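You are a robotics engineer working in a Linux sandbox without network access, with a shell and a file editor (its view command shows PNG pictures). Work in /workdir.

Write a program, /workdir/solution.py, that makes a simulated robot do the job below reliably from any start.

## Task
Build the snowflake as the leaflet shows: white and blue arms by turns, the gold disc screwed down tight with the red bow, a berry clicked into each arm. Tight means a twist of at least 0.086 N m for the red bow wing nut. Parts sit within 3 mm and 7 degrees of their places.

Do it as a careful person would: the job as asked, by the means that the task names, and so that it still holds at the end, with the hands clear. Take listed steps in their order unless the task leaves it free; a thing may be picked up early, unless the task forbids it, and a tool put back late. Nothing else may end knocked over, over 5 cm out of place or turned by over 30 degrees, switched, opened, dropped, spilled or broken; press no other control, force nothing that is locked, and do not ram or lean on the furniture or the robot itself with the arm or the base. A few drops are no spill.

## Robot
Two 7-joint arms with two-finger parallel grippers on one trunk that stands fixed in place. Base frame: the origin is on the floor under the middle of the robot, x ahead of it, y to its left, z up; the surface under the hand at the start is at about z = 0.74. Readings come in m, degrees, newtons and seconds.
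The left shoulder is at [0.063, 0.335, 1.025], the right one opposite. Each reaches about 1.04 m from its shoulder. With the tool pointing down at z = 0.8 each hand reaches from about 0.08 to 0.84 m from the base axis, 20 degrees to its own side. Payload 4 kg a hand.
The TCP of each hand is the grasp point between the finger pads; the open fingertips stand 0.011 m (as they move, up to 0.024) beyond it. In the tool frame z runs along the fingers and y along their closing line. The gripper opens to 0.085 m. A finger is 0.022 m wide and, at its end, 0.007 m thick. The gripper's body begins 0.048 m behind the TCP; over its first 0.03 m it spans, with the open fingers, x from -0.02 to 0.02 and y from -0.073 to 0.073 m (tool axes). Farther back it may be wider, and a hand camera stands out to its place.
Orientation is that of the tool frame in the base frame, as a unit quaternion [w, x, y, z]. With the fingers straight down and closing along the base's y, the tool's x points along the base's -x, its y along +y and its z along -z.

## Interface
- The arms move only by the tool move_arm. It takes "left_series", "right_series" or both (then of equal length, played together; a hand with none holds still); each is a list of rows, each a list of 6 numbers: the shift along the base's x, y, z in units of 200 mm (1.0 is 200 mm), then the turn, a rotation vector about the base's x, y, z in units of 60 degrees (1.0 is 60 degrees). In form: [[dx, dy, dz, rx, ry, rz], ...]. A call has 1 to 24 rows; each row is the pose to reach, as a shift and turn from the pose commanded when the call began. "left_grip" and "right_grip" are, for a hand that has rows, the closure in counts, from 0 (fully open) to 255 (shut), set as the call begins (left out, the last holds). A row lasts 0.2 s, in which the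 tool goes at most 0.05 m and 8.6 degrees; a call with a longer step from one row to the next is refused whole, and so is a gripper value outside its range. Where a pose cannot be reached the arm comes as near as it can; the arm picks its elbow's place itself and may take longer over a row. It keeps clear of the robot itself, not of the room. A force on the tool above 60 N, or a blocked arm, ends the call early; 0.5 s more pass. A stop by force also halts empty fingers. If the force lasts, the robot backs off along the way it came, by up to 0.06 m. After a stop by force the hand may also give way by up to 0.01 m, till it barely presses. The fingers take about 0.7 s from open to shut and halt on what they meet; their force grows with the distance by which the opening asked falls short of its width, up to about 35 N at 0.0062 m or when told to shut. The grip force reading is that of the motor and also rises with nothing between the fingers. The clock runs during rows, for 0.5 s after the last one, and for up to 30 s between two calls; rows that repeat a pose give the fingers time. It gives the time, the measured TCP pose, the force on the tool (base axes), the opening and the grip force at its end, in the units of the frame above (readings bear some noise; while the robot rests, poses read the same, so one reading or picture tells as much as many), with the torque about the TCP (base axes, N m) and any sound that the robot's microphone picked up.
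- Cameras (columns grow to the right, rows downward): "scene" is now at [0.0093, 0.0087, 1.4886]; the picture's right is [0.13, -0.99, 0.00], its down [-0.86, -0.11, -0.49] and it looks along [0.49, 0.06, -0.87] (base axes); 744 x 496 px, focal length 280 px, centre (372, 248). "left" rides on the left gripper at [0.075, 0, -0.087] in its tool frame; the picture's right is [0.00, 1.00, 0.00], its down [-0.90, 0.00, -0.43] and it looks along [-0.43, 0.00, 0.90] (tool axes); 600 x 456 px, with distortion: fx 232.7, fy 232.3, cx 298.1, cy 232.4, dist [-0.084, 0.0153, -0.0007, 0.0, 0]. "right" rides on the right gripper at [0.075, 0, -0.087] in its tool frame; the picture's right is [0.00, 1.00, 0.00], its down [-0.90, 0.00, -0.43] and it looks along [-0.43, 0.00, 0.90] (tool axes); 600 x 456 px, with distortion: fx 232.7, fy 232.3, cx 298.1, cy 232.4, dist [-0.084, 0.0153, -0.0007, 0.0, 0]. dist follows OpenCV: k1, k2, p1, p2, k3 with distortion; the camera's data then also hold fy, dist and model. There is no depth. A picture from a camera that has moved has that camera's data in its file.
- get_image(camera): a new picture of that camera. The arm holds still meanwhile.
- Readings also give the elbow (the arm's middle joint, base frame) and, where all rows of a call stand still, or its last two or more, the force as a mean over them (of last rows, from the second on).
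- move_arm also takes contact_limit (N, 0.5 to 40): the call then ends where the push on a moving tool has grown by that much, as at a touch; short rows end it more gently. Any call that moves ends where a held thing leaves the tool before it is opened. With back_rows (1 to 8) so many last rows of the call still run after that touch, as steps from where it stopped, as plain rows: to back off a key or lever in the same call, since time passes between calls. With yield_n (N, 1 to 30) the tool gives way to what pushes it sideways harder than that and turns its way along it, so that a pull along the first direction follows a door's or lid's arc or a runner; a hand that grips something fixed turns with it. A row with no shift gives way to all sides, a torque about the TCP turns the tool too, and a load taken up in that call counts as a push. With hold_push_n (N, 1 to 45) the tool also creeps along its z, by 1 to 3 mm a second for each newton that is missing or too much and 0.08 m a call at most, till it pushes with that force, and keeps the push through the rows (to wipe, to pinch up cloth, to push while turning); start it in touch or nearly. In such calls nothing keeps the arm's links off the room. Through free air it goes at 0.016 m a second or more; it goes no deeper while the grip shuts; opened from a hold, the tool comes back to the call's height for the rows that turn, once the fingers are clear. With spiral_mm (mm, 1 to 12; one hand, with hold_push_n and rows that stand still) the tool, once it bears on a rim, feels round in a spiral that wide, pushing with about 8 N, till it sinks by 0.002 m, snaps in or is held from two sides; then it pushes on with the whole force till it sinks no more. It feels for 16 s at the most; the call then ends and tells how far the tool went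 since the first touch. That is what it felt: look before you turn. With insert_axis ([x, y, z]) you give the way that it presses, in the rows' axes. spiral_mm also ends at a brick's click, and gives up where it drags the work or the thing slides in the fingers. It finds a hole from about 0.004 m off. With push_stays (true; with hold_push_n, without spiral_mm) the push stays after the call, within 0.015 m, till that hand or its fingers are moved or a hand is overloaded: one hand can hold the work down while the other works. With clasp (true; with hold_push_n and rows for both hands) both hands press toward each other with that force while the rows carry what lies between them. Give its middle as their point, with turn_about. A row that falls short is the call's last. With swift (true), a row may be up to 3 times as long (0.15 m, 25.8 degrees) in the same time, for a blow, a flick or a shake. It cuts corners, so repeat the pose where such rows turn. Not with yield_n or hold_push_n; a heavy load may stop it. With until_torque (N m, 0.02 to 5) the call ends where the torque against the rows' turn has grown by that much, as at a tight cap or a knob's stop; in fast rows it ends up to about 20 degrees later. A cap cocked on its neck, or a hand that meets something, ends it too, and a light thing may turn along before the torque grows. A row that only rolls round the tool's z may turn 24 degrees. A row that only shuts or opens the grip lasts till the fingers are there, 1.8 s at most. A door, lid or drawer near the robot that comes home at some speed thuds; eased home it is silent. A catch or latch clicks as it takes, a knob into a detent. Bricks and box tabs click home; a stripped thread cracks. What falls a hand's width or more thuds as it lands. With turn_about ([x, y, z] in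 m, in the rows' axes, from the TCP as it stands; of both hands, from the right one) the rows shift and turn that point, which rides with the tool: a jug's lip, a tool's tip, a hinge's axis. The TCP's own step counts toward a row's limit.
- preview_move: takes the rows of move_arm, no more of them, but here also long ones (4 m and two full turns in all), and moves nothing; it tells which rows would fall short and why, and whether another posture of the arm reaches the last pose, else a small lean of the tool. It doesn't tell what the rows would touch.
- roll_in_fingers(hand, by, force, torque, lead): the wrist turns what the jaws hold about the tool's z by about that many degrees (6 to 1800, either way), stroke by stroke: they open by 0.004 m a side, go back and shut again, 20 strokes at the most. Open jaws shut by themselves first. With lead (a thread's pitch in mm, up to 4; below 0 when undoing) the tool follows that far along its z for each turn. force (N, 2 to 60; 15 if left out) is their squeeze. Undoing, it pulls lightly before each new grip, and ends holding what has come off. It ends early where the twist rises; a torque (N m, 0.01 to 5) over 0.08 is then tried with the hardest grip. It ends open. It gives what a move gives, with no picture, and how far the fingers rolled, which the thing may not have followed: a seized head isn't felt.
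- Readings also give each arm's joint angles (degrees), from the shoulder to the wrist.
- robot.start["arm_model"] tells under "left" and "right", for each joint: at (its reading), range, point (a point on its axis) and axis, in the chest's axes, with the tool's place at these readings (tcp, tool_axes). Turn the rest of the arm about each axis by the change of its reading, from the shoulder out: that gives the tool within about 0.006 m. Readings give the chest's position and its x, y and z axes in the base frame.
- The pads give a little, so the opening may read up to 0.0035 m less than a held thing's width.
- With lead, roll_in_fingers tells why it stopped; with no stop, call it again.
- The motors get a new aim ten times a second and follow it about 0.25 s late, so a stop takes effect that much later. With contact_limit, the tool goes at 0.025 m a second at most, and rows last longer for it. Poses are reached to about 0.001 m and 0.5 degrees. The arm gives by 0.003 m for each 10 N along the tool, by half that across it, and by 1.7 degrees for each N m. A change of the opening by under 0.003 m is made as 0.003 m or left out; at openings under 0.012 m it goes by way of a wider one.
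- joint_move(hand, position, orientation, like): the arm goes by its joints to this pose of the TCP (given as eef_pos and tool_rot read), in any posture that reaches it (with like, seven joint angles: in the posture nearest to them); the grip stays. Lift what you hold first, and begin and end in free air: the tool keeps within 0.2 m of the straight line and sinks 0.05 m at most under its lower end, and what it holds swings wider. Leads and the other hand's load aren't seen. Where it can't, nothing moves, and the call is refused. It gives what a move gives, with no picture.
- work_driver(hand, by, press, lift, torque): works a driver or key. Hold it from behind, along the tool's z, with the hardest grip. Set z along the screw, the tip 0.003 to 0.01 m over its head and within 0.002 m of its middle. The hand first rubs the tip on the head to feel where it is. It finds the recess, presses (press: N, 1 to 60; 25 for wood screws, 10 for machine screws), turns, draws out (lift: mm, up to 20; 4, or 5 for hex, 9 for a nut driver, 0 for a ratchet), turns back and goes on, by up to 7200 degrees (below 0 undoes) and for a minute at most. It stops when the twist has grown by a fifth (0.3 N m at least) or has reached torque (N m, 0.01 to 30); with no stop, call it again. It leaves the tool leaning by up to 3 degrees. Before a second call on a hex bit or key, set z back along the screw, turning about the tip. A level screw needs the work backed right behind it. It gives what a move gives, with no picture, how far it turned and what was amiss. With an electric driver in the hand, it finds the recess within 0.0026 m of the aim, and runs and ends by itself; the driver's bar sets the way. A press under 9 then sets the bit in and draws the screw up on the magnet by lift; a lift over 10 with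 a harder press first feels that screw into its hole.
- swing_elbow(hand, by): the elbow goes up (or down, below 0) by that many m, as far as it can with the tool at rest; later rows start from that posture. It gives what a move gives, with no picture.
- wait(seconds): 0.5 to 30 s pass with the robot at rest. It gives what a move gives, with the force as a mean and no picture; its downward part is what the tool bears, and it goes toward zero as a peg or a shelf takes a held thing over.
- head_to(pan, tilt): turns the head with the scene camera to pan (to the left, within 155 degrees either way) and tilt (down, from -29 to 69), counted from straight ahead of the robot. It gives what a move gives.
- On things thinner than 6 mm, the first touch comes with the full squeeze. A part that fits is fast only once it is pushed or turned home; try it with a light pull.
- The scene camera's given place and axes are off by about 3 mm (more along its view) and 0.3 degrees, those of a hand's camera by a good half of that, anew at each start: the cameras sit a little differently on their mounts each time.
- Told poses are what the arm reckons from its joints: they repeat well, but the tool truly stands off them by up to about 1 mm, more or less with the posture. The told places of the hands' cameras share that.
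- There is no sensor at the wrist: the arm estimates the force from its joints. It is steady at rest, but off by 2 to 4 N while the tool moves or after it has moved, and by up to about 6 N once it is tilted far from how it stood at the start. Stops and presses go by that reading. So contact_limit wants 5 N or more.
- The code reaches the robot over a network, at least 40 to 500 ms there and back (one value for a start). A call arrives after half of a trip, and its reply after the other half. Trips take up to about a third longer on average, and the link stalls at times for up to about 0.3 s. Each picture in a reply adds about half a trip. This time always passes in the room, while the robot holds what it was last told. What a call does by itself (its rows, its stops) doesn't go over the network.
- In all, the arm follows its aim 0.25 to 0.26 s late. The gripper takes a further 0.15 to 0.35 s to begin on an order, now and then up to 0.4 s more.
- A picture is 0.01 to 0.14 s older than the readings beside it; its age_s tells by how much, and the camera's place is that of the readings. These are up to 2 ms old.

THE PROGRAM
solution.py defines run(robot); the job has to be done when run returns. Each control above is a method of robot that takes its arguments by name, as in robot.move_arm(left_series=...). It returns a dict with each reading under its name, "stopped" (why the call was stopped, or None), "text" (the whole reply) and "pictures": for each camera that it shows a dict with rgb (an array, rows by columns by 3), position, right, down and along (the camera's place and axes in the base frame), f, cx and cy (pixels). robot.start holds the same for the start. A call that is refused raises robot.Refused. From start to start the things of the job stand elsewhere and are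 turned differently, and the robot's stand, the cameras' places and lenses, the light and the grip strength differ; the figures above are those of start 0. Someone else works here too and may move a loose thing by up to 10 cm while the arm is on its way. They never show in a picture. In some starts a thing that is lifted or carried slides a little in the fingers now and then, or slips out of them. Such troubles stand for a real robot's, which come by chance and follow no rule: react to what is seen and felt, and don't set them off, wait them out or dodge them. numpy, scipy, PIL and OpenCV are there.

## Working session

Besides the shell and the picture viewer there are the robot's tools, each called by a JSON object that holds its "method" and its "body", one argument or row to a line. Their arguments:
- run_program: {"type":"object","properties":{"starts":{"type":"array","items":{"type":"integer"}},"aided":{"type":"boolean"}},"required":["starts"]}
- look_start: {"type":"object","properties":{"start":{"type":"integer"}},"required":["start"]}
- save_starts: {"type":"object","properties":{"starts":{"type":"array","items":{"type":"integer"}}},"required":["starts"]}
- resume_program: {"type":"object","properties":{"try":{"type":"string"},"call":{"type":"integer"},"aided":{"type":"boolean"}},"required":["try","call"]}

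Start 0 reads:
clock: 0.0
left_eef_pos: [0.4951, 0.3947, 0.9966]
left_tool_rot: [0.001, 0.0, 1.0, -0.001]
left_force: [0.0, 0.0, 0.0]
left_wrist_torque: [0.0, 0.0, 0.0]
left_finger_gap: 0.0851
left_grip_force: 0.1
left_joint angles: [31.2, 28.6, 61.2, 92.2, -25.8, 74.6, -145.9]
left_elbow: [0.2411, 0.2309, 1.3921]
right_eef_pos: [0.3739, -0.0412, 1.025]
right_tool_rot: [0.001, 0.0, 1.0, -0.001]
right_force: [0.0, 0.0, 0.0]
right_wrist_torque: [0.0, 0.0, 0.0]
right_finger_gap: 0.0851
right_grip_force: 0.1
right_joint angles: [36.4, 17.7, -8.3, 89.4, 2.8, 73.0, 134.8]
right_elbow: [0.1657, -0.2591, 1.426]
chest position: [-0.0, -0.0, 1.0247]
chest axes: [[1.0, 0.0, 0.0], [0.0, 1.0, 0.0], [0.0, 0.0, 1.0]]
head pan, tilt: [7.6, 60.7]
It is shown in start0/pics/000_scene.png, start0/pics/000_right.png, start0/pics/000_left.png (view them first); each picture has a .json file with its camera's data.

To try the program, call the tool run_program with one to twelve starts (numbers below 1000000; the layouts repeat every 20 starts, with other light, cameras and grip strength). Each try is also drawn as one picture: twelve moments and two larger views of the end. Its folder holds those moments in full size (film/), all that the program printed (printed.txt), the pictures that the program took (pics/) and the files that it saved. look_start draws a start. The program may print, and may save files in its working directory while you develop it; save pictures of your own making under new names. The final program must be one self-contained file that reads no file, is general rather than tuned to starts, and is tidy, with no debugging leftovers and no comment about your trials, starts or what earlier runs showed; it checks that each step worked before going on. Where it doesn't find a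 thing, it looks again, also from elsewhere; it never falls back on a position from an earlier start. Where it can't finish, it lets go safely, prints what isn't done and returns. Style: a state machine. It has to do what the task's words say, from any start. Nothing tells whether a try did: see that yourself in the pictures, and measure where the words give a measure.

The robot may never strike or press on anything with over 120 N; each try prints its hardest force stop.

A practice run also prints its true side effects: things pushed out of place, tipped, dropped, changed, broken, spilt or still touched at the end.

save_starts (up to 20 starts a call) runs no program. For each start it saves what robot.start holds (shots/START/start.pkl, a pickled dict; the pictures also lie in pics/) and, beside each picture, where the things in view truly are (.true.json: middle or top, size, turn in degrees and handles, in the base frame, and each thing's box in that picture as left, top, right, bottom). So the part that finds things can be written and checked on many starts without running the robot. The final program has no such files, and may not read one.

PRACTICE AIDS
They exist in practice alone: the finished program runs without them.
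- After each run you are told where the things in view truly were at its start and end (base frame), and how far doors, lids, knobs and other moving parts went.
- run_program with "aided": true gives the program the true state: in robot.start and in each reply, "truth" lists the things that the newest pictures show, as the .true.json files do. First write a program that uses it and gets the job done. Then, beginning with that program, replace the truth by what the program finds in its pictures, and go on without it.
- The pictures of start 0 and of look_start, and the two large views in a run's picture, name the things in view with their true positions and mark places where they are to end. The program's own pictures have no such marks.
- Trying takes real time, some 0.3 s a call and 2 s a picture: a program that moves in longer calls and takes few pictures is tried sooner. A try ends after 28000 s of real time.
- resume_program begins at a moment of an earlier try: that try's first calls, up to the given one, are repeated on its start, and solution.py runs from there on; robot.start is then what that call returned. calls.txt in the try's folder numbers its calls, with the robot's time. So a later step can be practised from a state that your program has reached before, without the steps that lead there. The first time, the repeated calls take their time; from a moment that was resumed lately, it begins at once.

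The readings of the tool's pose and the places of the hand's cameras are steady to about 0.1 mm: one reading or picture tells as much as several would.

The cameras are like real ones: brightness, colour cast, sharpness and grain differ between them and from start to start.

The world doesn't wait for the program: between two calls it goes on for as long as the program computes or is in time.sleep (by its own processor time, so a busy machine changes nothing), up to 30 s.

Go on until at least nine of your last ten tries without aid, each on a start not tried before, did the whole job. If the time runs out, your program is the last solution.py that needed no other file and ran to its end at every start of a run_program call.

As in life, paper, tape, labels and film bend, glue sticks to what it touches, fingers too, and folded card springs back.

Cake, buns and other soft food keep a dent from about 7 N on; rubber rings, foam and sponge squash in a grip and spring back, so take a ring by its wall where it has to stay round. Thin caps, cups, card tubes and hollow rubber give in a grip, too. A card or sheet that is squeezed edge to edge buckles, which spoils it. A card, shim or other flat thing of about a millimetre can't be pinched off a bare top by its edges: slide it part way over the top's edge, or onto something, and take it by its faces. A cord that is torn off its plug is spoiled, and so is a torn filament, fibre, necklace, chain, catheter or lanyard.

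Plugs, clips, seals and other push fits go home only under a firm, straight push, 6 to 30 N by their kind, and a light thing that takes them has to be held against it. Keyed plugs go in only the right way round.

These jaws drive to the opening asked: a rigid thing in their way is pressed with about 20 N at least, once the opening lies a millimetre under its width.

```bash
cd /workdir; ls -laR . | head -50; cat start0/pics/*.json; nproc; free -g; python3 -c "import numpy, scipy, cv2, PIL; print(numpy.__version__, scipy.__version__, cv2.__version__, PIL.__version__)"; python3 --version; pip list 2>/dev/null
```

```text
.:
total 16
drwxr-xr-x  4 agent agent 4096 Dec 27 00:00 .
drwxr-xr-x 22 root  root  4096 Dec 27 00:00 ..
drwxr-xr-x  2 agent agent 4096 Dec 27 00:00 pics
drwxr-xr-x  3 agent agent 4096 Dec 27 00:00 start0

./pics:
total 8
drwxr-xr-x 2 agent agent 4096 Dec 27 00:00 .
drwxr-xr-x 4 agent agent 4096 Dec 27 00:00 ..

./start0:
total 12
drwxr-xr-x 3 agent agent 4096 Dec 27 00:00 .
drwxr-xr-x 4 agent agent 4096 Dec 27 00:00 ..
drwxr-xr-x 2 agent agent 4096 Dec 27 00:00 pics

./start0/pics:
total 1336
drwxr-xr-x 2 agent agent   4096 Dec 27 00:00 .
drwxr-xr-x 3 agent agent   4096 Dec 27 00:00 ..
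-rw-r--r-- 1 agent agent    269 Jan  1  1970 000_left.json
-rw-r--r-- 1 agent agent 392256 Jan  1  1970 000_left.png
-rw-r--r-- 1 agent agent    272 Jan  1  1970 000_right.json
-rw-r--r-- 1 agent agent 366686 Jan  1  1970 000_right.png
-rw-r--r-- 1 agent agent    198 Jan  1  1970 000_scene.json
-rw-r--r-- 1 agent agent 585511 Jan  1  1970 000_scene.png
{"position": [0.4191, 0.3953, 1.0837], "right": [0.0006, 1.0, -0.0016], "down": [0.902, 0.0002, 0.4315], "along": [0.4315, -0.0016, -0.902], "f": 232.7, "cx": 298.1, "cy": 232.4, "fy": 232.3, "dist": [-0.084, 0.0153, -0.0007, 0.0, 0], "model": "radial", "age_s": 0.029}{"position": [0.2982, -0.0407, 1.1117], "right": [0.0016, 1.0, -0.0018], "down": [0.9015, -0.0007, 0.4328], "along": [0.4328, -0.0023, -0.9015], "f": 232.7, "cx": 298.1, "cy": 232.4, "fy": 232.3, "dist": [-0.084, 0.0153, -0.0007, 0.0, 0], "model": "radial", "age_s": 0.02}{"position": [0.0093, 0.0087, 1.4886], "right": [0.1317, -0.9913, 0.0], "down": [-0.8641, -0.1148, -0.4901], "along": [0.4858, 0.0646, -0.8717], "f": 280.0, "cx": 372.0, "cy": 248.0, "age_s": 0.042}2
               total        used        free      shared  buff/cache   available
Mem:               3           0           3           0           0           3
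Swap:              0           0           0
2.3.5 1.16.1 4.12.0 12.3.0
Python 3.13.15
```

View /workdir/start0/pics/000_scene.png

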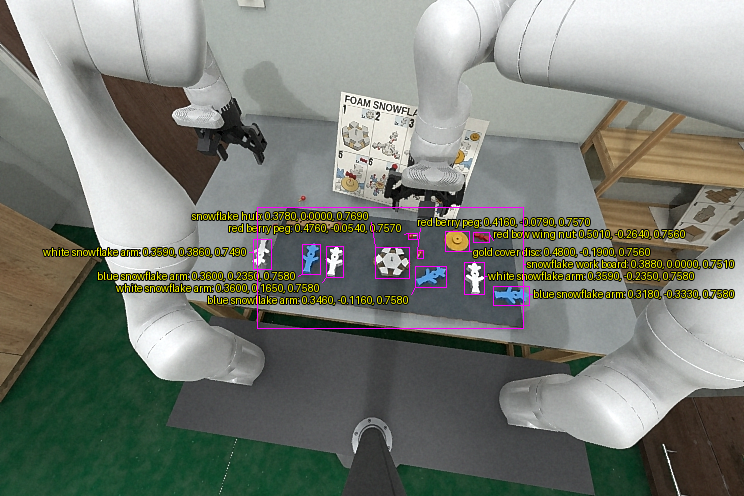

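View /workdir/start0/pics/000_right.png

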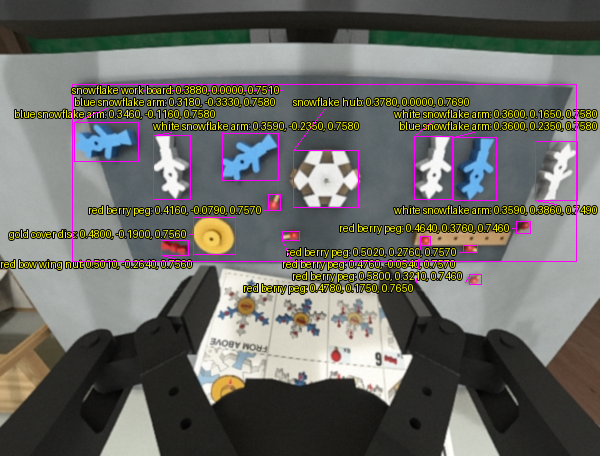

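View /workdir/start0/pics/000_left.png

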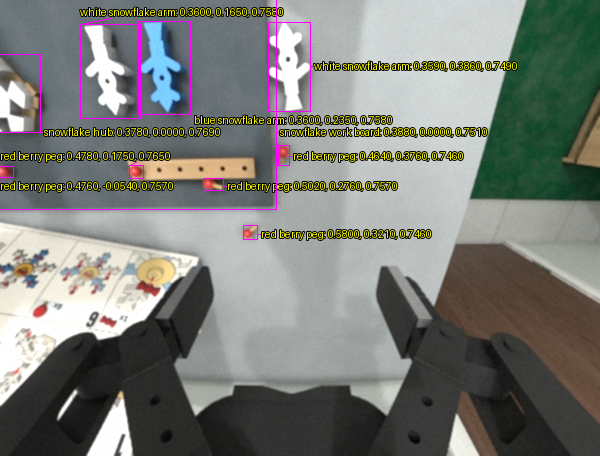

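{"method": "save_starts", "body": {
  "starts": [0,1,2,3,4,5,6,7,8,9,10,11,12,13,14,15,16,17,18,19]
}}

```text
shots/0: start.pkl, pics/000_scene.true.json, pics/000_right.true.json, pics/000_left.true.json
shots/1: start.pkl, pics/000_scene.true.json, pics/000_right.true.json, pics/000_left.true.json
shots/2: start.pkl, pics/000_scene.true.json, pics/000_right.true.json, pics/000_left.true.json
shots/3: start.pkl, pics/000_scene.true.json, pics/000_right.true.json, pics/000_left.true.json
shots/4: start.pkl, pics/000_scene.true.json, pics/000_right.true.json, pics/000_left.true.json
shots/5: start.pkl, pics/000_scene.true.json, pics/000_right.true.json, pics/000_left.true.json
shots/6: start.pkl, pics/000_scene.true.json, pics/000_right.true.json, pics/000_left.true.json
shots/7: start.pkl, pics/000_scene.true.json, pics/000_right.true.json, pics/000_left.true.json
shots/8: start.pkl, pics/000_scene.true.json, pics/000_right.true.json, pics/000_left.true.json
shots/9: start.pkl, pics/000_scene.true.json, pics/000_right.true.json, pics/000_left.true.json
shots/10: start.pkl, pics/000_scene.true.json, pics/000_right.true.json, pics/000_left.true.json
shots/11: start.pkl, pics/000_scene.true.json, pics/000_right.true.json, pics/000_left.true.json
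shots/12: start.pkl, pics/000_scene.true.json, pics/000_right.true.json, pics/000_left.true.json
shots/13: start.pkl, pics/000_scene.true.json, pics/000_right.true.json, pics/000_left.true.json
shots/14: start.pkl, pics/000_scene.true.json, pics/000_right.true.json, pics/000_left.true.json
shots/15: start.pkl, pics/000_scene.true.json, pics/000_right.true.json, pics/000_left.true.json
shots/16: start.pkl, pics/000_scene.true.json, pics/000_right.true.json, pics/000_left.true.json
shots/17: start.pkl, pics/000_scene.true.json, pics/000_right.true.json, pics/000_left.true.json
shots/18: start.pkl, pics/000_scene.true.json, pics/000_right.true.json, pics/000_left.true.json
shots/19: start.pkl, pics/000_scene.true.json, pics/000_right.true.json, pics/000_left.true.json
```

```bash
cd /workdir; ls shots/0/pics; cat shots/0/pics/000_right.true.json; echo; python3 -c "
import pickle
d=pickle.load(open('shots/0/start.pkl','rb'))
for k,v in d.items():
    if k=='pictures':
        for c,p in v.items(): print(c,{a:(b if a!='rgb' else b.shape) for a,b in p.items()})
    else: print(k,v)
"
```

```text
000_left.json
000_left.png
000_left.true.json
000_right.json
000_right.png
000_right.true.json
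000_scene.json
000_scene.png
000_scene.true.json
{"time_s": 0.0, "things": [{"name": "white snowflake arm", "centre": [0.359, 0.386, 0.749], "size": [0.049, 0.093, 0.018], "yaw": 97.0, "tilt": 0, "foot_top_z": [0.74, 0.758], "box": [535, 141, 577, 200]}, {"name": "blue snowflake arm", "centre": [0.36, 0.235, 0.758], "size": [0.049, 0.093, 0.018], "yaw": -90.0, "tilt": 0, "foot_top_z": [0.749, 0.767], "box": [453, 137, 496, 200]}, {"name": "white snowflake arm", "centre": [0.36, 0.165, 0.758], "size": [0.049, 0.093, 0.018], "yaw": -90.0, "tilt": 0, "foot_top_z": [0.749, 0.767], "box": [414, 136, 452, 199]}, {"name": "blue snowflake arm", "centre": [0.346, -0.116, 0.758], "size": [0.049, 0.093, 0.018], "yaw": -147.0, "tilt": 0, "foot_top_z": [0.749, 0.767], "box": [222, 133, 278, 180]}, {"name": "white snowflake arm", "centre": [0.359, -0.235, 0.758], "size": [0.049, 0.093, 0.018], "yaw": -90.0, "tilt": 0, "foot_top_z": [0.749, 0.767], "box": [153, 135, 190, 199]}, {"name": "blue snowflake arm", "centre": [0.318, -0.333, 0.758], "size": [0.049, 0.093, 0.018], "yaw": -173.0, "tilt": 0, "foot_top_z": [0.749, 0.767], "box": [74, 122, 138, 161]}, {"name": "gold cover disc", "centre": [0.48, -0.19, 0.756], "size": [0.071, 0.071, 0.014], "yaw": -90.0, "tilt": 0, "foot_top_z": [0.749, 0.763], "box": [193, 217, 235, 254]}, {"name": "red berry peg", "centre": [0.464, 0.376, 0.746], "size": [0.016, 0.016, 0.027], "yaw": 86.0, "tilt": 73, "foot_top_z": [0.733, 0.76], "box": [516, 221, 530, 233]}, {"name": "red berry peg", "centre": [0.502, 0.276, 0.757], "size": [0.016, 0.016, 0.027], "yaw": 70.0, "tilt": 90, "foot_top_z": [0.749, 0.765], "box": [463, 245, 477, 252]}, {"name": "red berry peg", "centre": [0.58, 0.321, 0.746], "size": [0.016, 0.016, 0.027], "yaw": -148.0, "tilt": 73, "foot_top_z":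 [0.733, 0.76], "box": [469, 274, 481, 284]}, {"name": "red berry peg", "centre": [0.476, -0.054, 0.757], "size": [0.016, 0.016, 0.027], "yaw": -78.0, "tilt": 90, "foot_top_z": [0.749, 0.765], "box": [282, 231, 299, 240]}, {"name": "red berry peg", "centre": [0.416, -0.079, 0.757], "size": [0.016, 0.016, 0.027], "yaw": 156.0, "tilt": 90, "foot_top_z": [0.749, 0.765], "box": [268, 194, 280, 210]}, {"name": "red berry peg", "centre": [0.478, 0.175, 0.765], "size": [0.016, 0.016, 0.027], "yaw": -90.0, "tilt": 0, "foot_top_z": [0.751, 0.778], "box": [420, 236, 430, 245]}, {"name": "red bow wing nut", "centre": [0.501, -0.264, 0.756], "size": [0.042, 0.015, 0.014], "yaw": 73.0, "tilt": 0, "foot_top_z": [0.749, 0.763], "box": [161, 240, 188, 255]}, {"name": "snowflake hub", "centre": [0.378, 0.0, 0.769], "size": [0.097, 0.084, 0.04], "yaw": -90.0, "tilt": 0, "foot_top_z": [0.749, 0.789], "box": [293, 150, 358, 207]}, {"name": "snowflake work board", "centre": [0.388, 0.0, 0.751], "size": [0.72, 0.3, 0.023], "yaw": -90.0, "tilt": 0, "foot_top_z": [0.74, 0.763], "box": [72, 84, 576, 261]}]}
stopped None
text clock: 0.0
left_eef_pos: [0.4951, 0.3947, 0.9966]
left_tool_rot: [0.001, 0.0, 1.0, -0.001]
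left_force: [0.0, 0.0, 0.0]
left_wrist_torque: [0.0, 0.0, 0.0]
left_finger_gap: 0.0851
left_grip_force: 0.1
left_joint angles: [31.2, 28.6, 61.2, 92.2, -25.8, 74.6, -145.9]
left_elbow: [0.2411, 0.2309, 1.3921]
right_eef_pos: [0.3739, -0.0412, 1.025]
right_tool_rot: [0.001, 0.0, 1.0, -0.001]
right_force: [0.0, 0.0, 0.0]
right_wrist_torque: [0.0, 0.0, 0.0]
right_finger_gap: 0.0851
right_grip_force: 0.1
right_joint angles: [36.4, 17.7, -8.3, 89.4, 2.8, 73.0, 134.8]
right_elbow: [0.1657, -0.2591, 1.426]
chest position: [-0.0, -0.0, 1.0247]
chest axes: [[1.0, 0.0, 0.0], [0.0, 1.0, 0.0], [0.0, 0.0, 1.0]]
head pan, tilt: [7.6, 60.7]
clock 0.0
left_eef_pos [0.4951, 0.3947, 0.9966]
left_tool_rot [0.001, 0.0, 1.0, -0.001]
left_force [0.0, 0.0, 0.0]
left_wrist_torque [0.0, 0.0, 0.0]
left_finger_gap 0.0851
left_grip_force 0.1
left_joint angles [31.2, 28.6, 61.2, 92.2, -25.8, 74.6, -145.9]
left_elbow [0.2411, 0.2309, 1.3921]
right_eef_pos [0.3739, -0.0412, 1.025]
right_tool_rot [0.001, 0.0, 1.0, -0.001]
right_force [0.0, 0.0, 0.0]
right_wrist_torque [0.0, 0.0, 0.0]
right_finger_gap 0.0851
right_grip_force 0.1
right_joint angles [36.4, 17.7, -8.3, 89.4, 2.8, 73.0, 134.8]
right_elbow [0.1657, -0.2591, 1.426]
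chest position [-0.0, -0.0, 1.0247]
chest axes [[1.0, 0.0, 0.0], [0.0, 1.0, 0.0], [0.0, 0.0, 1.0]]
head pan, tilt [7.6, 60.7]
scene {'position': array([0.0093, 0.0087, 1.4886]), 'right': array([ 0.1317, -0.9913,  0.    ]), 'down': array([-0.8641, -0.1148, -0.4901]), 'along': array([ 0.4858,  0.0646, -0.8717]), 'f': 280.0, 'cx': 372.0, 'cy': 248.0, 'age_s': 0.042, 'rgb': (496, 744, 3)}
right {'position': array([ 0.2982, -0.0407,  1.1117]), 'right': array([ 0.0016,  1.    , -0.0018]), 'down': array([ 9.015e-01, -7.000e-04,  4.328e-01]), 'along': array([ 0.4328, -0.0023, -0.9015]), 'f': 232.7, 'cx': 298.1, 'cy': 232.4, 'fy': 232.3, 'dist': array([-0.084 ,  0.0153, -0.0007,  0.    ,  0.    ]), 'model': 'radial', 'age_s': 0.02, 'rgb': (456, 600, 3)}
left {'position': array([0.4191, 0.3953, 1.0837]), 'right': array([ 6.0e-04,  1.0e+00, -1.6e-03]), 'down': array([9.020e-01, 2.000e-04, 4.315e-01]), 'along': array([ 0.4315, -0.0016, -0.902 ]), 'f': 232.7, 'cx': 298.1, 'cy': 232.4, 'fy': 232.3, 'dist': array([-0.084 ,  0.0153, -0.0007,  0.    ,  0.    ]), 'model': 'radial', 'age_s': 0.029, 'rgb': (456, 600, 3)}
arm_model {'left': {'at': [31.2, 28.55, 61.23, 92.25, -25.84, 74.65, -145.92], 'range': [[-175.0, 175.0], [-126.0, 126.0], [-175.0, 175.0], [2.0, 145.0], [-175.0, 175.0], [-117.0, 117.0], [-175.0, 175.0]], 'point': [[0.06, 0.33, -0.1284], [0.0628, 0.3346, 0.0], [0.1521, 0.288, 0.1848], [0.2407, 0.2307, 0.3669], [0.4099, 0.3381, 0.3092], [0.4946, 0.3951, 0.2812], [0.4949, 0.3948, 0.1137]], 'axis': [[0.0, 0.0, -1.0], [0.5181, 0.8553, 0.0], [0.4088, -0.2476, 0.8784], [-0.4092, 0.8106, 0.419], [0.7991, 0.54, -0.2643], [-0.5603, 0.8283, -0.0015], [0.0013, -0.001, -1.0]], 'slides': [False, False, False, False, False, False, False], 'tcp': [0.4951, 0.3947, -0.0283], 'tool_axes': [[-1.0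, 0.0001, -0.0013], [0.0001, 1.0, -0.001], [0.0013, -0.001, -1.0]]}, 'right': {'at': [36.44, 17.75, -8.33, 89.4, 2.8, 73.01, 134.75], 'range': [[-175.0, 175.0], [-126.0, 126.0], [-175.0, 175.0], [2.0, 145.0], [-175.0, 175.0], [-117.0, 117.0], [-175.0, 175.0]], 'point': [[0.06, -0.33, -0.1284], [0.0632, -0.3343, 0.0], [0.1186, -0.3014, 0.2004], [0.1657, -0.2587, 0.401], [0.3019, -0.1128, 0.3405], [0.3732, -0.0408, 0.3096], [0.3734, -0.041, 0.1422]], 'axis': [[0.0, 0.0, 1.0], [-0.594, 0.8044, 0.0], [-0.2452, -0.1811, -0.9524], [-0.6987, 0.714, 0.0441], [-0.6746, -0.6782, 0.2916], [-0.7096, 0.7047, -0.0027], [-0.0023, 0.0015, 1.0]], 'slides': [False, False, False, False, False, False, False], 'tcp': [0.3738, -0.0412, 0.0001], 'tool_axes': [[-1.0, 0.0008, -0.0023], [0.0008, 1.0, -0.0015], [0.0023, -0.0015, -1.0]]}}
```

```bash
cd /workdir; mkdir -p v; python3 -c "
import cv2, numpy as np
ims=[]
for s in range(20):
    im=cv2.imread(f'shots/{s}/pics/000_scene.png')
    cv2.putText(im,str(s),(10,40),0,1.2,(0,0,255),2)
    ims.append(im)
for k in range(0,20,4):
    a=np.vstack([np.hstack(ims[k:k+2]),np.hstack(ims[k+2:k+4])])
    cv2.imwrite(f'v/sc{k}.png',a)
import json
for s in range(20):
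    T={}
    for c in ['scene','left','right']:
        for t in json.load(open(f'shots/{s}/pics/000_{c}.true.json'))['things']:
            T[(t['name'],tuple(t['centre']))]=t
    print('start',s)
    for k,t in sorted(T.items()):
        print('   ',t['name'][:16],t['centre'],t['yaw'],t['tilt'], t['size'] if ('board' in t['name'] or 'snow' not in t['name'] and 'red' not in t['name'] and 'gold' not in t['name']) else '')
" > v/all.txt; head -130 v/all.txt
```

```text
start 0
    blue snowflake a [0.318, -0.333, 0.758] -173.0 0 
    blue snowflake a [0.346, -0.116, 0.758] -147.0 0 
    blue snowflake a [0.36, 0.235, 0.758] -90.0 0 
    gold cover disc [0.48, -0.19, 0.756] -90.0 0 
    red berry peg [0.416, -0.079, 0.757] 156.0 90 
    red berry peg [0.464, 0.376, 0.746] 86.0 73 
    red berry peg [0.476, -0.054, 0.757] -78.0 90 
    red berry peg [0.478, 0.175, 0.765] -90.0 0 
    red berry peg [0.502, 0.276, 0.757] 70.0 90 
    red berry peg [0.58, 0.321, 0.746] -148.0 73 
    red bow wing nut [0.501, -0.264, 0.756] 73.0 0 
    snowflake hub [0.378, 0.0, 0.769] -90.0 0 
    snowflake work b [0.388, 0.0, 0.751] -90.0 0 [0.72, 0.3, 0.023]
    white snowflake  [0.359, -0.235, 0.758] -90.0 0 
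    white snowflake  [0.359, 0.386, 0.749] 97.0 0 
    white snowflake  [0.36, 0.165, 0.758] -90.0 0 
start 1
    blue snowflake a [0.522, -0.236, 0.758] -26.0 0 
    blue snowflake a [0.559, 0.135, 0.758] -90.0 0 
    blue snowflake a [0.627, -0.472, 0.756] -142.0 11 
    gold cover disc [0.68, -0.29, 0.756] -90.0 0 
    red berry peg [0.645, 0.153, 0.757] 110.0 90 
    red berry peg [0.678, 0.105, 0.765] -90.0 0 
    red berry peg [0.705, 0.204, 0.757] -63.0 90 
    red berry peg [0.72, 0.113, 0.757] 162.0 90 
    red berry peg [0.751, 0.2, 0.746] -92.0 73 
    red berry peg [0.779, 0.141, 0.746] -4.0 73 
    red bow wing nut [0.646, -0.379, 0.756] 149.0 0 
    snowflake hub [0.578, -0.1, 0.769] -90.0 0 
    snowflake work b [0.588, -0.1, 0.751] -90.0 0 [0.72, 0.3, 0.023]
    white snowflake  [0.559, 0.065, 0.758] -90.0 0 
    white snowflake  [0.56, -0.335, 0.758] -90.0 0 
    white snowflake  [0.606, 0.245, 0.758] 49.0 0 
start 2
    blue snowflake a [0.448, -0.117, 0.758] 84.0 0 
    blue snowflake a [0.509, 0.285, 0.758] -90.0 0 
    blue snowflake a [0.563, -0.315, 0.757] -24.0 16 
    gold cover disc [0.63, -0.14, 0.756] -90.0 0 
    red berry peg [0.58, 0.265, 0.757] -96.0 90 
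    red berry peg [0.628, 0.255, 0.765] -90.0 0 
    red berry peg [0.638, 0.451, 0.746] -133.0 73 
    red berry peg [0.693, 0.298, 0.751] -10.0 126 
    red berry peg [0.717, 0.339, 0.746] -147.0 73 
    red berry peg [0.737, 0.302, 0.746] -6.0 73 
    red bow wing nut [0.477, -0.324, 0.752] -68.0 16 
    snowflake hub [0.528, 0.05, 0.769] -90.0 0 
    snowflake work b [0.538, 0.05, 0.751] -90.0 0 [0.72, 0.3, 0.023]
    white snowflake  [0.502, 0.436, 0.754] 161.0 9 
    white snowflake  [0.509, 0.215, 0.758] -90.0 0 
    white snowflake  [0.51, -0.185, 0.758] -90.0 0 
start 3
    blue snowflake a [0.311, -0.183, 0.758] 155.0 0 
    blue snowflake a [0.333, -0.372, 0.758] -123.0 0 
    blue snowflake a [0.359, 0.185, 0.758] -90.0 0 
    gold cover disc [0.46, -0.249, 0.756] -173.0 0 
    red berry peg [0.288, 0.244, 0.757] -150.0 90 
    red berry peg [0.478, 0.155, 0.765] -90.0 0 
    red berry peg [0.478, 0.245, 0.765] -90.0 0 
    red berry peg [0.513, 0.199, 0.757] 38.0 90 
    red berry peg [0.527, 0.162, 0.757] -37.0 90 
    red berry peg [0.559, 0.248, 0.746] -33.0 73 
    red bow wing nut [0.442, -0.423, 0.752] -150.0 19 
    snowflake hub [0.378, -0.05, 0.769] -90.0 0 
    snowflake work b [0.388, -0.05, 0.751] -90.0 0 [0.72, 0.3, 0.023]
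    white snowflake  [0.359, 0.115, 0.758] -90.0 0 
    white snowflake  [0.36, -0.285, 0.758] -90.0 0 
    white snowflake  [0.41, 0.297, 0.758] -10.0 0 
start 4
    blue snowflake a [0.304, -0.162, 0.758] -10.0 0 
    blue snowflake a [0.359, 0.185, 0.758] -90.0 0 
    blue snowflake a [0.425, -0.387, 0.758] -3.0 0 
    gold cover disc [0.48, -0.24, 0.756] -90.0 0 
    red berry peg [0.277, 0.181, 0.757] 151.0 90 
    red berry peg [0.434, 0.2, 0.757] 65.0 90 
    red berry peg [0.478, 0.125, 0.765] -90.0 0 
    red berry peg [0.478, 0.185, 0.765] -90.0 0 
    red berry peg [0.478, 0.245, 0.765] -90.0 0 
    red berry peg [0.552, 0.244, 0.747] -172.0 80 
    red bow wing nut [0.318, -0.407, 0.756] -75.0 0 
    snowflake hub [0.378, -0.05, 0.769] -90.0 0 
    snowflake leafle [0.663, -0.013, 0.873] -93.0 0 
    white snowflake  [0.359, 0.115, 0.758] -90.0 0 
    white snowflake  [0.36, -0.285, 0.758] -90.0 0 
    white snowflake  [0.396, 0.333, 0.753] 119.0 12 
start 5
    blue snowflake a [0.279, -0.306, 0.758] 39.0 0 
    blue snowflake a [0.31, -0.068, 0.758] -54.0 0 
    blue snowflake a [0.359, 0.285, 0.758] -90.0 0 
    gold cover disc [0.48, -0.14, 0.756] -90.0 0 
    red berry peg [0.353, 0.431, 0.748] 43.0 90 
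    red berry peg [0.478, 0.225, 0.765] -90.0 0 
    red berry peg [0.478, 0.255, 0.765] -90.0 0 
    red berry peg [0.515, 0.262, 0.757] 43.0 90 
    red berry peg [0.53, 0.304, 0.757] -75.0 90 
    red berry peg [0.56, 0.329, 0.746] -162.0 73 
    red bow wing nut [0.389, -0.318, 0.753] -150.0 23 
    snowflake hub [0.378, 0.05, 0.769] -90.0 0 
    snowflake work b [0.388, 0.05, 0.751] -90.0 0 [0.72, 0.3, 0.023]
    white snowflake  [0.276, 0.385, 0.758] -80.0 0 
    white snowflake  [0.359, 0.215, 0.758] -90.0 0 
    white snowflake  [0.36, -0.185, 0.758] -90.0 0 
start 6
    blue snowflake a [0.364, -0.472, 0.758] 8.0 0 
    blue snowflake a [0.46, 0.085, 0.758] -90.0 0 
    blue snowflake a [0.477, -0.283, 0.758] -84.0 0 
    gold cover disc [0.58, -0.34, 0.756] -90.0 0 
    red berry peg [0.403, 0.195, 0.757] -158.0 90 
    red berry peg [0.481, -0.23, 0.757] -171.0 90 
    red berry peg [0.544, 0.085, 0.757] -176.0 90 
    red berry peg [0.578, 0.085, 0.765] -90.0 0 
    red berry peg [0.606, 0.138, 0.757] -139.0 90 
    red berry peg [0.666, 0.144, 0.746] 104.0 73 
    red bow wing nut [0.474, -0.46, 0.756] 129.0 0 
    snowflake hub [0.478, -0.15, 0.769] -90.0 0 
    snowflake work b [0.488, -0.15, 0.751] -90.0 0 [0.72, 0.3, 0.023]
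    white snowflake  [0.459, -0.385, 0.758] -90.0 0 
    white snowflake  [0.459, 0.015, 0.758] -90.0 0 
    white snowflake  [0.492, 0.204, 0.758] 27.0 0 
start 7
    blue snowflake a [0.475, -0.184, 0.758] 105.0 0 
    blue snowflake a [0.493, 0.197, 0.758] 115.0 0 
    blue snowflake a [0.51, -0.388, 0.758] 8.0 0 
    gold cover disc [0.58, -0.24, 0.756] -90.0 0 
    red berry peg [0.389, 0.149, 0.757] 171.0 90 
    red berry peg [0.578, 0.125, 0.765] -90.0 0 
    red berry peg [0.619, 0.223, 0.757] 151.0 90 
    red berry peg [0.62, 0.175, 0.757] -89.0 90 
    red berry peg [0.649, 0.252, 0.746] 152.0 73 
    red berry peg [0.669, 0.182, 0.746] -60.0 73 
```

View /workdir/v/sc0.png

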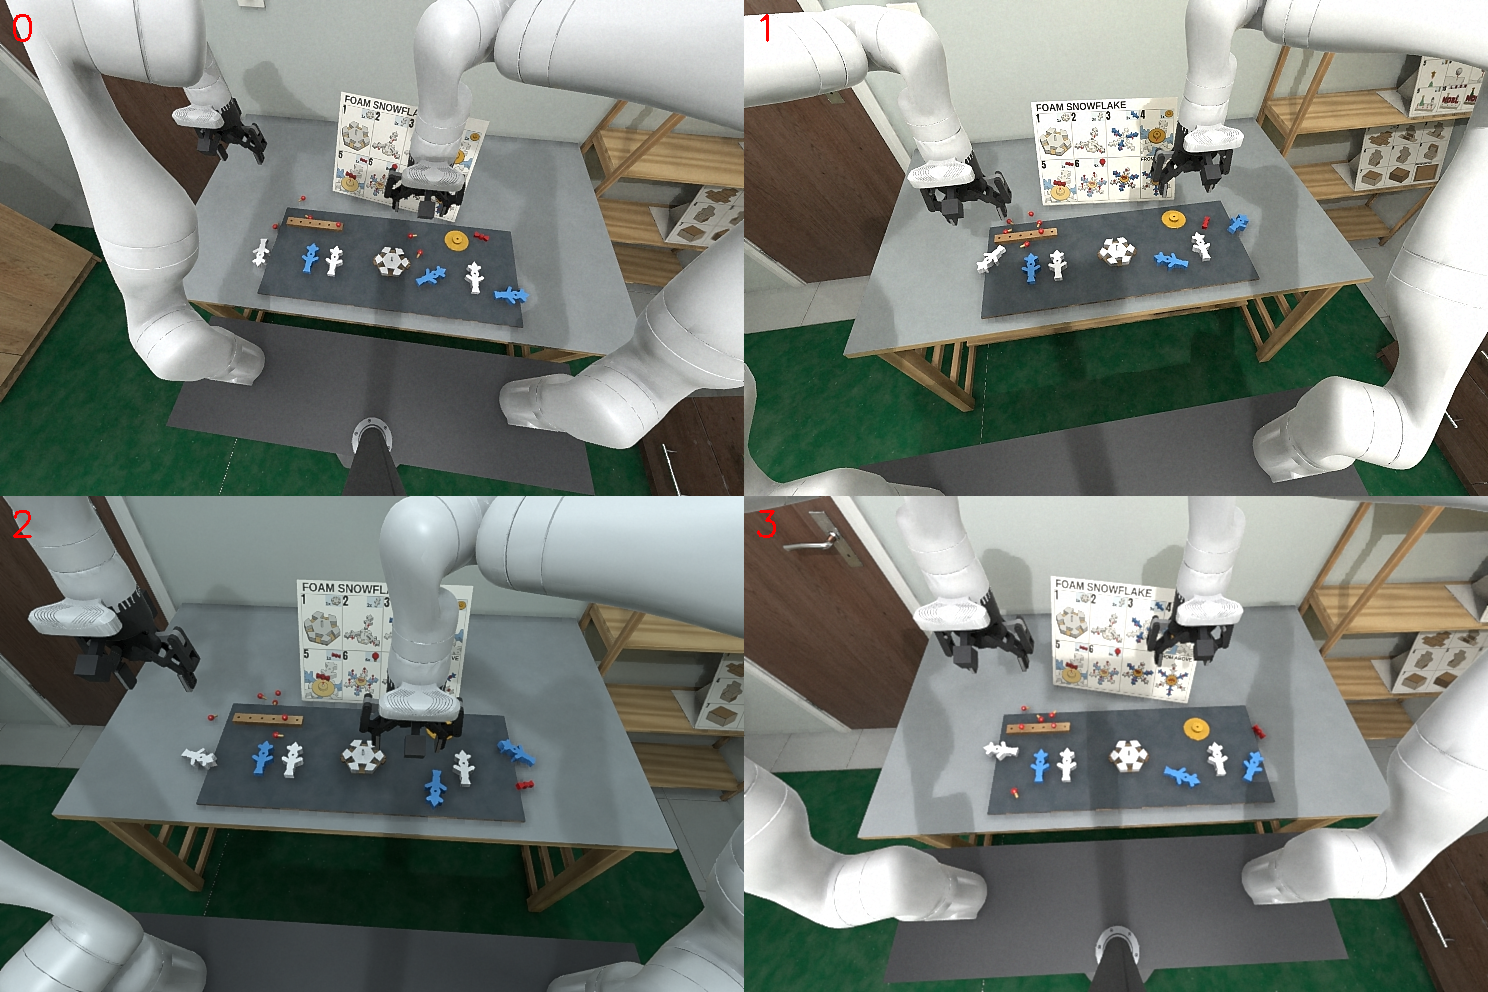

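```bash
cd /workdir; python3 -c "
import json
for s in range(7,20):
    T={}
    for c in ['scene','left','right']:
        for t in json.load(open(f'shots/{s}/pics/000_{c}.true.json'))['things']:
            T[(t['name'],tuple(t['centre']))]=t
    print('start',s, ' | '.join(t['name'].replace('snowflake','').replace('red ','').strip()[:3]+' %d %d %d y%d t%d'%(*[round(1000*x) for x in t['centre']],t['yaw'],t['tilt']) for k,t in sorted(T.items())))
"
```

```text
start 7 blu 475 -184 758 y105 t0 | blu 493 197 758 y115 t0 | blu 510 -388 758 y8 t0 | gol 580 -240 756 y-90 t0 | ber 389 149 757 y171 t90 | ber 578 125 765 y-90 t0 | ber 619 223 757 y151 t90 | ber 620 175 757 y-89 t90 | ber 649 252 746 y152 t73 | ber 669 182 746 y-60 t73 | bow 395 -362 756 y-5 t0 | hub 478 -50 769 y-90 t0 | wor 488 -50 751 y-90 t0 | whi 459 115 758 y-90 t0 | whi 460 -285 758 y-90 t0 | whi 530 338 754 y-170 t9
start 8 blu 444 -418 756 y-6 t14 | blu 446 -168 758 y-127 t0 | blu 509 185 758 y-90 t0 | gol 630 -240 756 y-90 t0 | ber 433 275 757 y-3 t90 | ber 628 125 765 y-90 t0 | ber 628 155 765 y-90 t0 | ber 628 215 765 y-90 t0 | ber 658 161 757 y-161 t90 | ber 668 227 757 y-53 t90 | bow 618 -311 756 y-136 t0 | hub 528 -50 769 y-90 t0 | wor 538 -50 751 y-90 t0 | whi 482 -286 758 y150 t0 | whi 509 115 758 y-90 t0 | whi 555 319 757 y-20 t10
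start 9 blu 341 -150 758 y128 t0 | blu 359 235 758 y-90 t0 | blu 448 -360 758 y68 t0 | gol 468 -191 756 y119 t0 | ber 262 116 757 y45 t90 | ber 435 241 757 y64 t90 | ber 478 265 765 y-90 t0 | ber 478 295 765 y-90 t0 | ber 480 -54 757 y-100 t90 | ber 518 243 757 y9 t90 | bow 278 -310 756 y-66 t0 | hub 378 0 769 y-90 t0 | wor 388 0 751 y-90 t0 | whi 316 390 753 y-169 t9 | whi 359 165 758 y-90 t0 | whi 360 -235 758 y-90 t0
start 10 blu 372 -171 758 y176 t0 | blu 453 184 758 y-81 t0 | blu 483 -330 758 y98 t0 | gol 530 -240 756 y-90 t0 | ber 513 -110 757 y45 t90 | ber 528 125 765 y-90 t0 | ber 562 334 746 y-176 t73 | ber 565 246 757 y-60 t90 | ber 579 184 757 y-94 t90 | ber 605 247 747 y69 t72 | bow 540 -424 752 y-74 t15 | hub 428 -50 769 y-90 t0 | wor 438 -50 751 y-90 t0 | whi 322 278 758 y4 t0 | whi 341 -288 758 y83 t0 | whi 410 115 758 y-90 t0
start 11 blu 492 -263 758 y-35 t0 | blu 509 85 758 y-90 t0 | blu 609 -454 758 y-158 t0 | gol 630 -340 756 y-90 t0 | ber 572 150 757 y-13 t90 | ber 615 -196 757 y100 t90 | ber 663 78 757 y-166 t90 | ber 664 134 757 y86 t90 | ber 715 95 746 y12 t73 | ber 728 119 746 y-38 t73 | bow 472 -527 747 y177 t90 | hub 528 -150 769 y-90 t0 | wor 538 -150 751 y-90 t0 | whi 455 196 758 y161 t0 | whi 509 15 758 y-90 t0 | whi 510 -385 758 y-90 t0
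start 12 blu 358 -235 758 y-103 t0 | blu 409 135 758 y-90 t0 | blu 509 -448 758 y8 t0 | gol 530 -290 756 y-90 t0 | ber 333 70 757 y-132 t90 | ber 480 139 757 y-158 t90 | ber 528 75 765 y-90 t0 | ber 528 165 765 y-90 t0 | ber 566 145 757 y136 t90 | ber 585 185 757 y-51 t90 | bow 404 -475 747 y-22 t0 | hub 428 -100 769 y-90 t0 | wor 438 -100 751 y-90 t0 | whi 359 268 756 y-81 t18 | whi 409 65 758 y-90 t0 | whi 410 -335 758 y-90 t0
start 13 blu 327 -153 758 y105 t0 | blu 370 -369 755 y61 t17 | blu 409 235 758 y-90 t0 | gol 530 -190 756 y-90 t0 | ber 505 237 757 y-66 t90 | ber 549 -59 757 y158 t90 | ber 550 295 757 y-104 t90 | ber 568 233 757 y-133 t90 | ber 615 354 746 y-7 t73 | ber 632 274 746 y126 t73 | bow 507 -319 756 y0 t0 | hub 428 0 769 y-90 t0 | lea 733 -63 873 y-99 t0 | whi 409 165 758 y-90 t0 | whi 410 -235 758 y-90 t0 | whi 462 387 749 y-79 t0
start 14 blu 359 185 758 y-90 t0 | blu 360 -422 756 y163 t9 | blu 360 -215 758 y-90 t0 | gol 480 -240 756 y-90 t0 | ber 393 324 746 y144 t73 | ber 478 125 765 y-90 t0 | ber 478 156 765 y-19 t0 | ber 478 245 765 y-90 t0 | ber 493 -101 757 y108 t90 | ber 521 212 757 y165 t90 | bow 487 -384 756 y-49 t0 | hub 378 -50 769 y-90 t0 | wor 388 -50 751 y-90 t0 | whi 359 115 758 y-90 t0 | whi 360 -285 758 y-90 t0 | whi 385 248 758 y-91 t0
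start 15 blu 442 -236 758 y52 t0 | blu 459 135 758 y-90 t0 | blu 460 -405 758 y-90 t0 | gol 567 -290 756 y-150 t0 | ber 509 256 757 y174 t90 | ber 539 112 757 y41 t90 | ber 578 105 765 y-90 t0 | ber 578 135 765 y-90 t0 | ber 611 173 757 y-19 t90 | ber 651 214 746 y122 t73 | bow 545 -413 756 y-101 t0 | hub 478 -100 769 y-90 t0 | wor 488 -100 751 y-90 t0 | whi 427 261 758 y25 t13 | whi 459 65 758 y-90 t0 | whi 460 -335 758 y-90 t0
start 16 blu 359 135 758 y-90 t0 | blu 391 -443 758 y-159 t0 | blu 437 -199 758 y76 t0 | gol 480 -290 756 y-90 t0 | ber 294 -21 757 y-12 t90 | ber 446 136 757 y-81 t90 | ber 478 105 765 y-90 t0 | ber 478 165 765 y-90 t0 | ber 532 181 757 y-48 t90 | ber 583 144 746 y40 t73 | bow 503 -466 753 y22 t30 | hub 378 -100 769 y-90 t0 | lea 685 -157 873 y-83 t0 | whi 359 65 758 y-90 t0 | whi 360 -335 758 y-90 t0 | whi 379 287 753 y126 t11
start 17 blu 409 235 758 y-90 t0 | blu 428 -135 758 y-121 t0 | blu 439 -347 758 y83 t0 | gol 530 -190 756 y-90 t0 | ber 480 222 757 y-112 t90 | ber 519 395 746 y135 t73 | ber 528 235 765 y-90 t0 | ber 528 295 765 y-90 t0 | ber 596 281 746 y71 t73 | ber 612 227 746 y-62 t73 | bow 567 -282 756 y177 t0 | hub 428 0 769 y-90 t0 | lea 741 -38 873 y-85 t0 | whi 409 -235 758 y-90 t0 | whi 410 165 758 y-90 t0 | whi 418 383 755 y-34 t9
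start 18 blu 399 -386 758 y159 t0 | blu 448 -205 758 y-67 t0 | blu 459 185 758 y-90 t0 | gol 580 -240 756 y-90 t0 | ber 535 176 757 y115 t90 | ber 578 155 765 y-90 t0 | ber 578 245 765 y-90 t0 | ber 611 343 746 y-140 t73 | ber 631 173 757 y-87 t90 | ber 666 206 746 y-83 t73 | bow 594 -424 752 y121 t16 | hub 478 -50 769 y-90 t0 | wor 488 -50 751 y-90 t0 | whi 459 115 758 y-90 t0 | whi 460 -285 758 y-90 t0 | whi 488 320 756 y-55 t13
start 19 blu 403 -172 758 y14 t0 | blu 409 185 758 y-90 t0 | blu 437 -424 755 y56 t15 | gol 529 -257 756 y-105 t0 | ber 440 356 748 y-86 t90 | ber 502 241 757 y30 t90 | ber 571 -106 757 y-137 t90 | ber 573 220 757 y-160 t90 | ber 575 188 757 y-68 t90 | ber 612 184 746 y-175 t73 | bow 489 -339 756 y-42 t0 | hub 428 -50 769 y-90 t0 | lea 710 -93 873 y-92 t0 | whi 363 280 758 y-13 t0 | whi 409 115 758 y-90 t0 | whi 410 -285 758 y-90 t0
```

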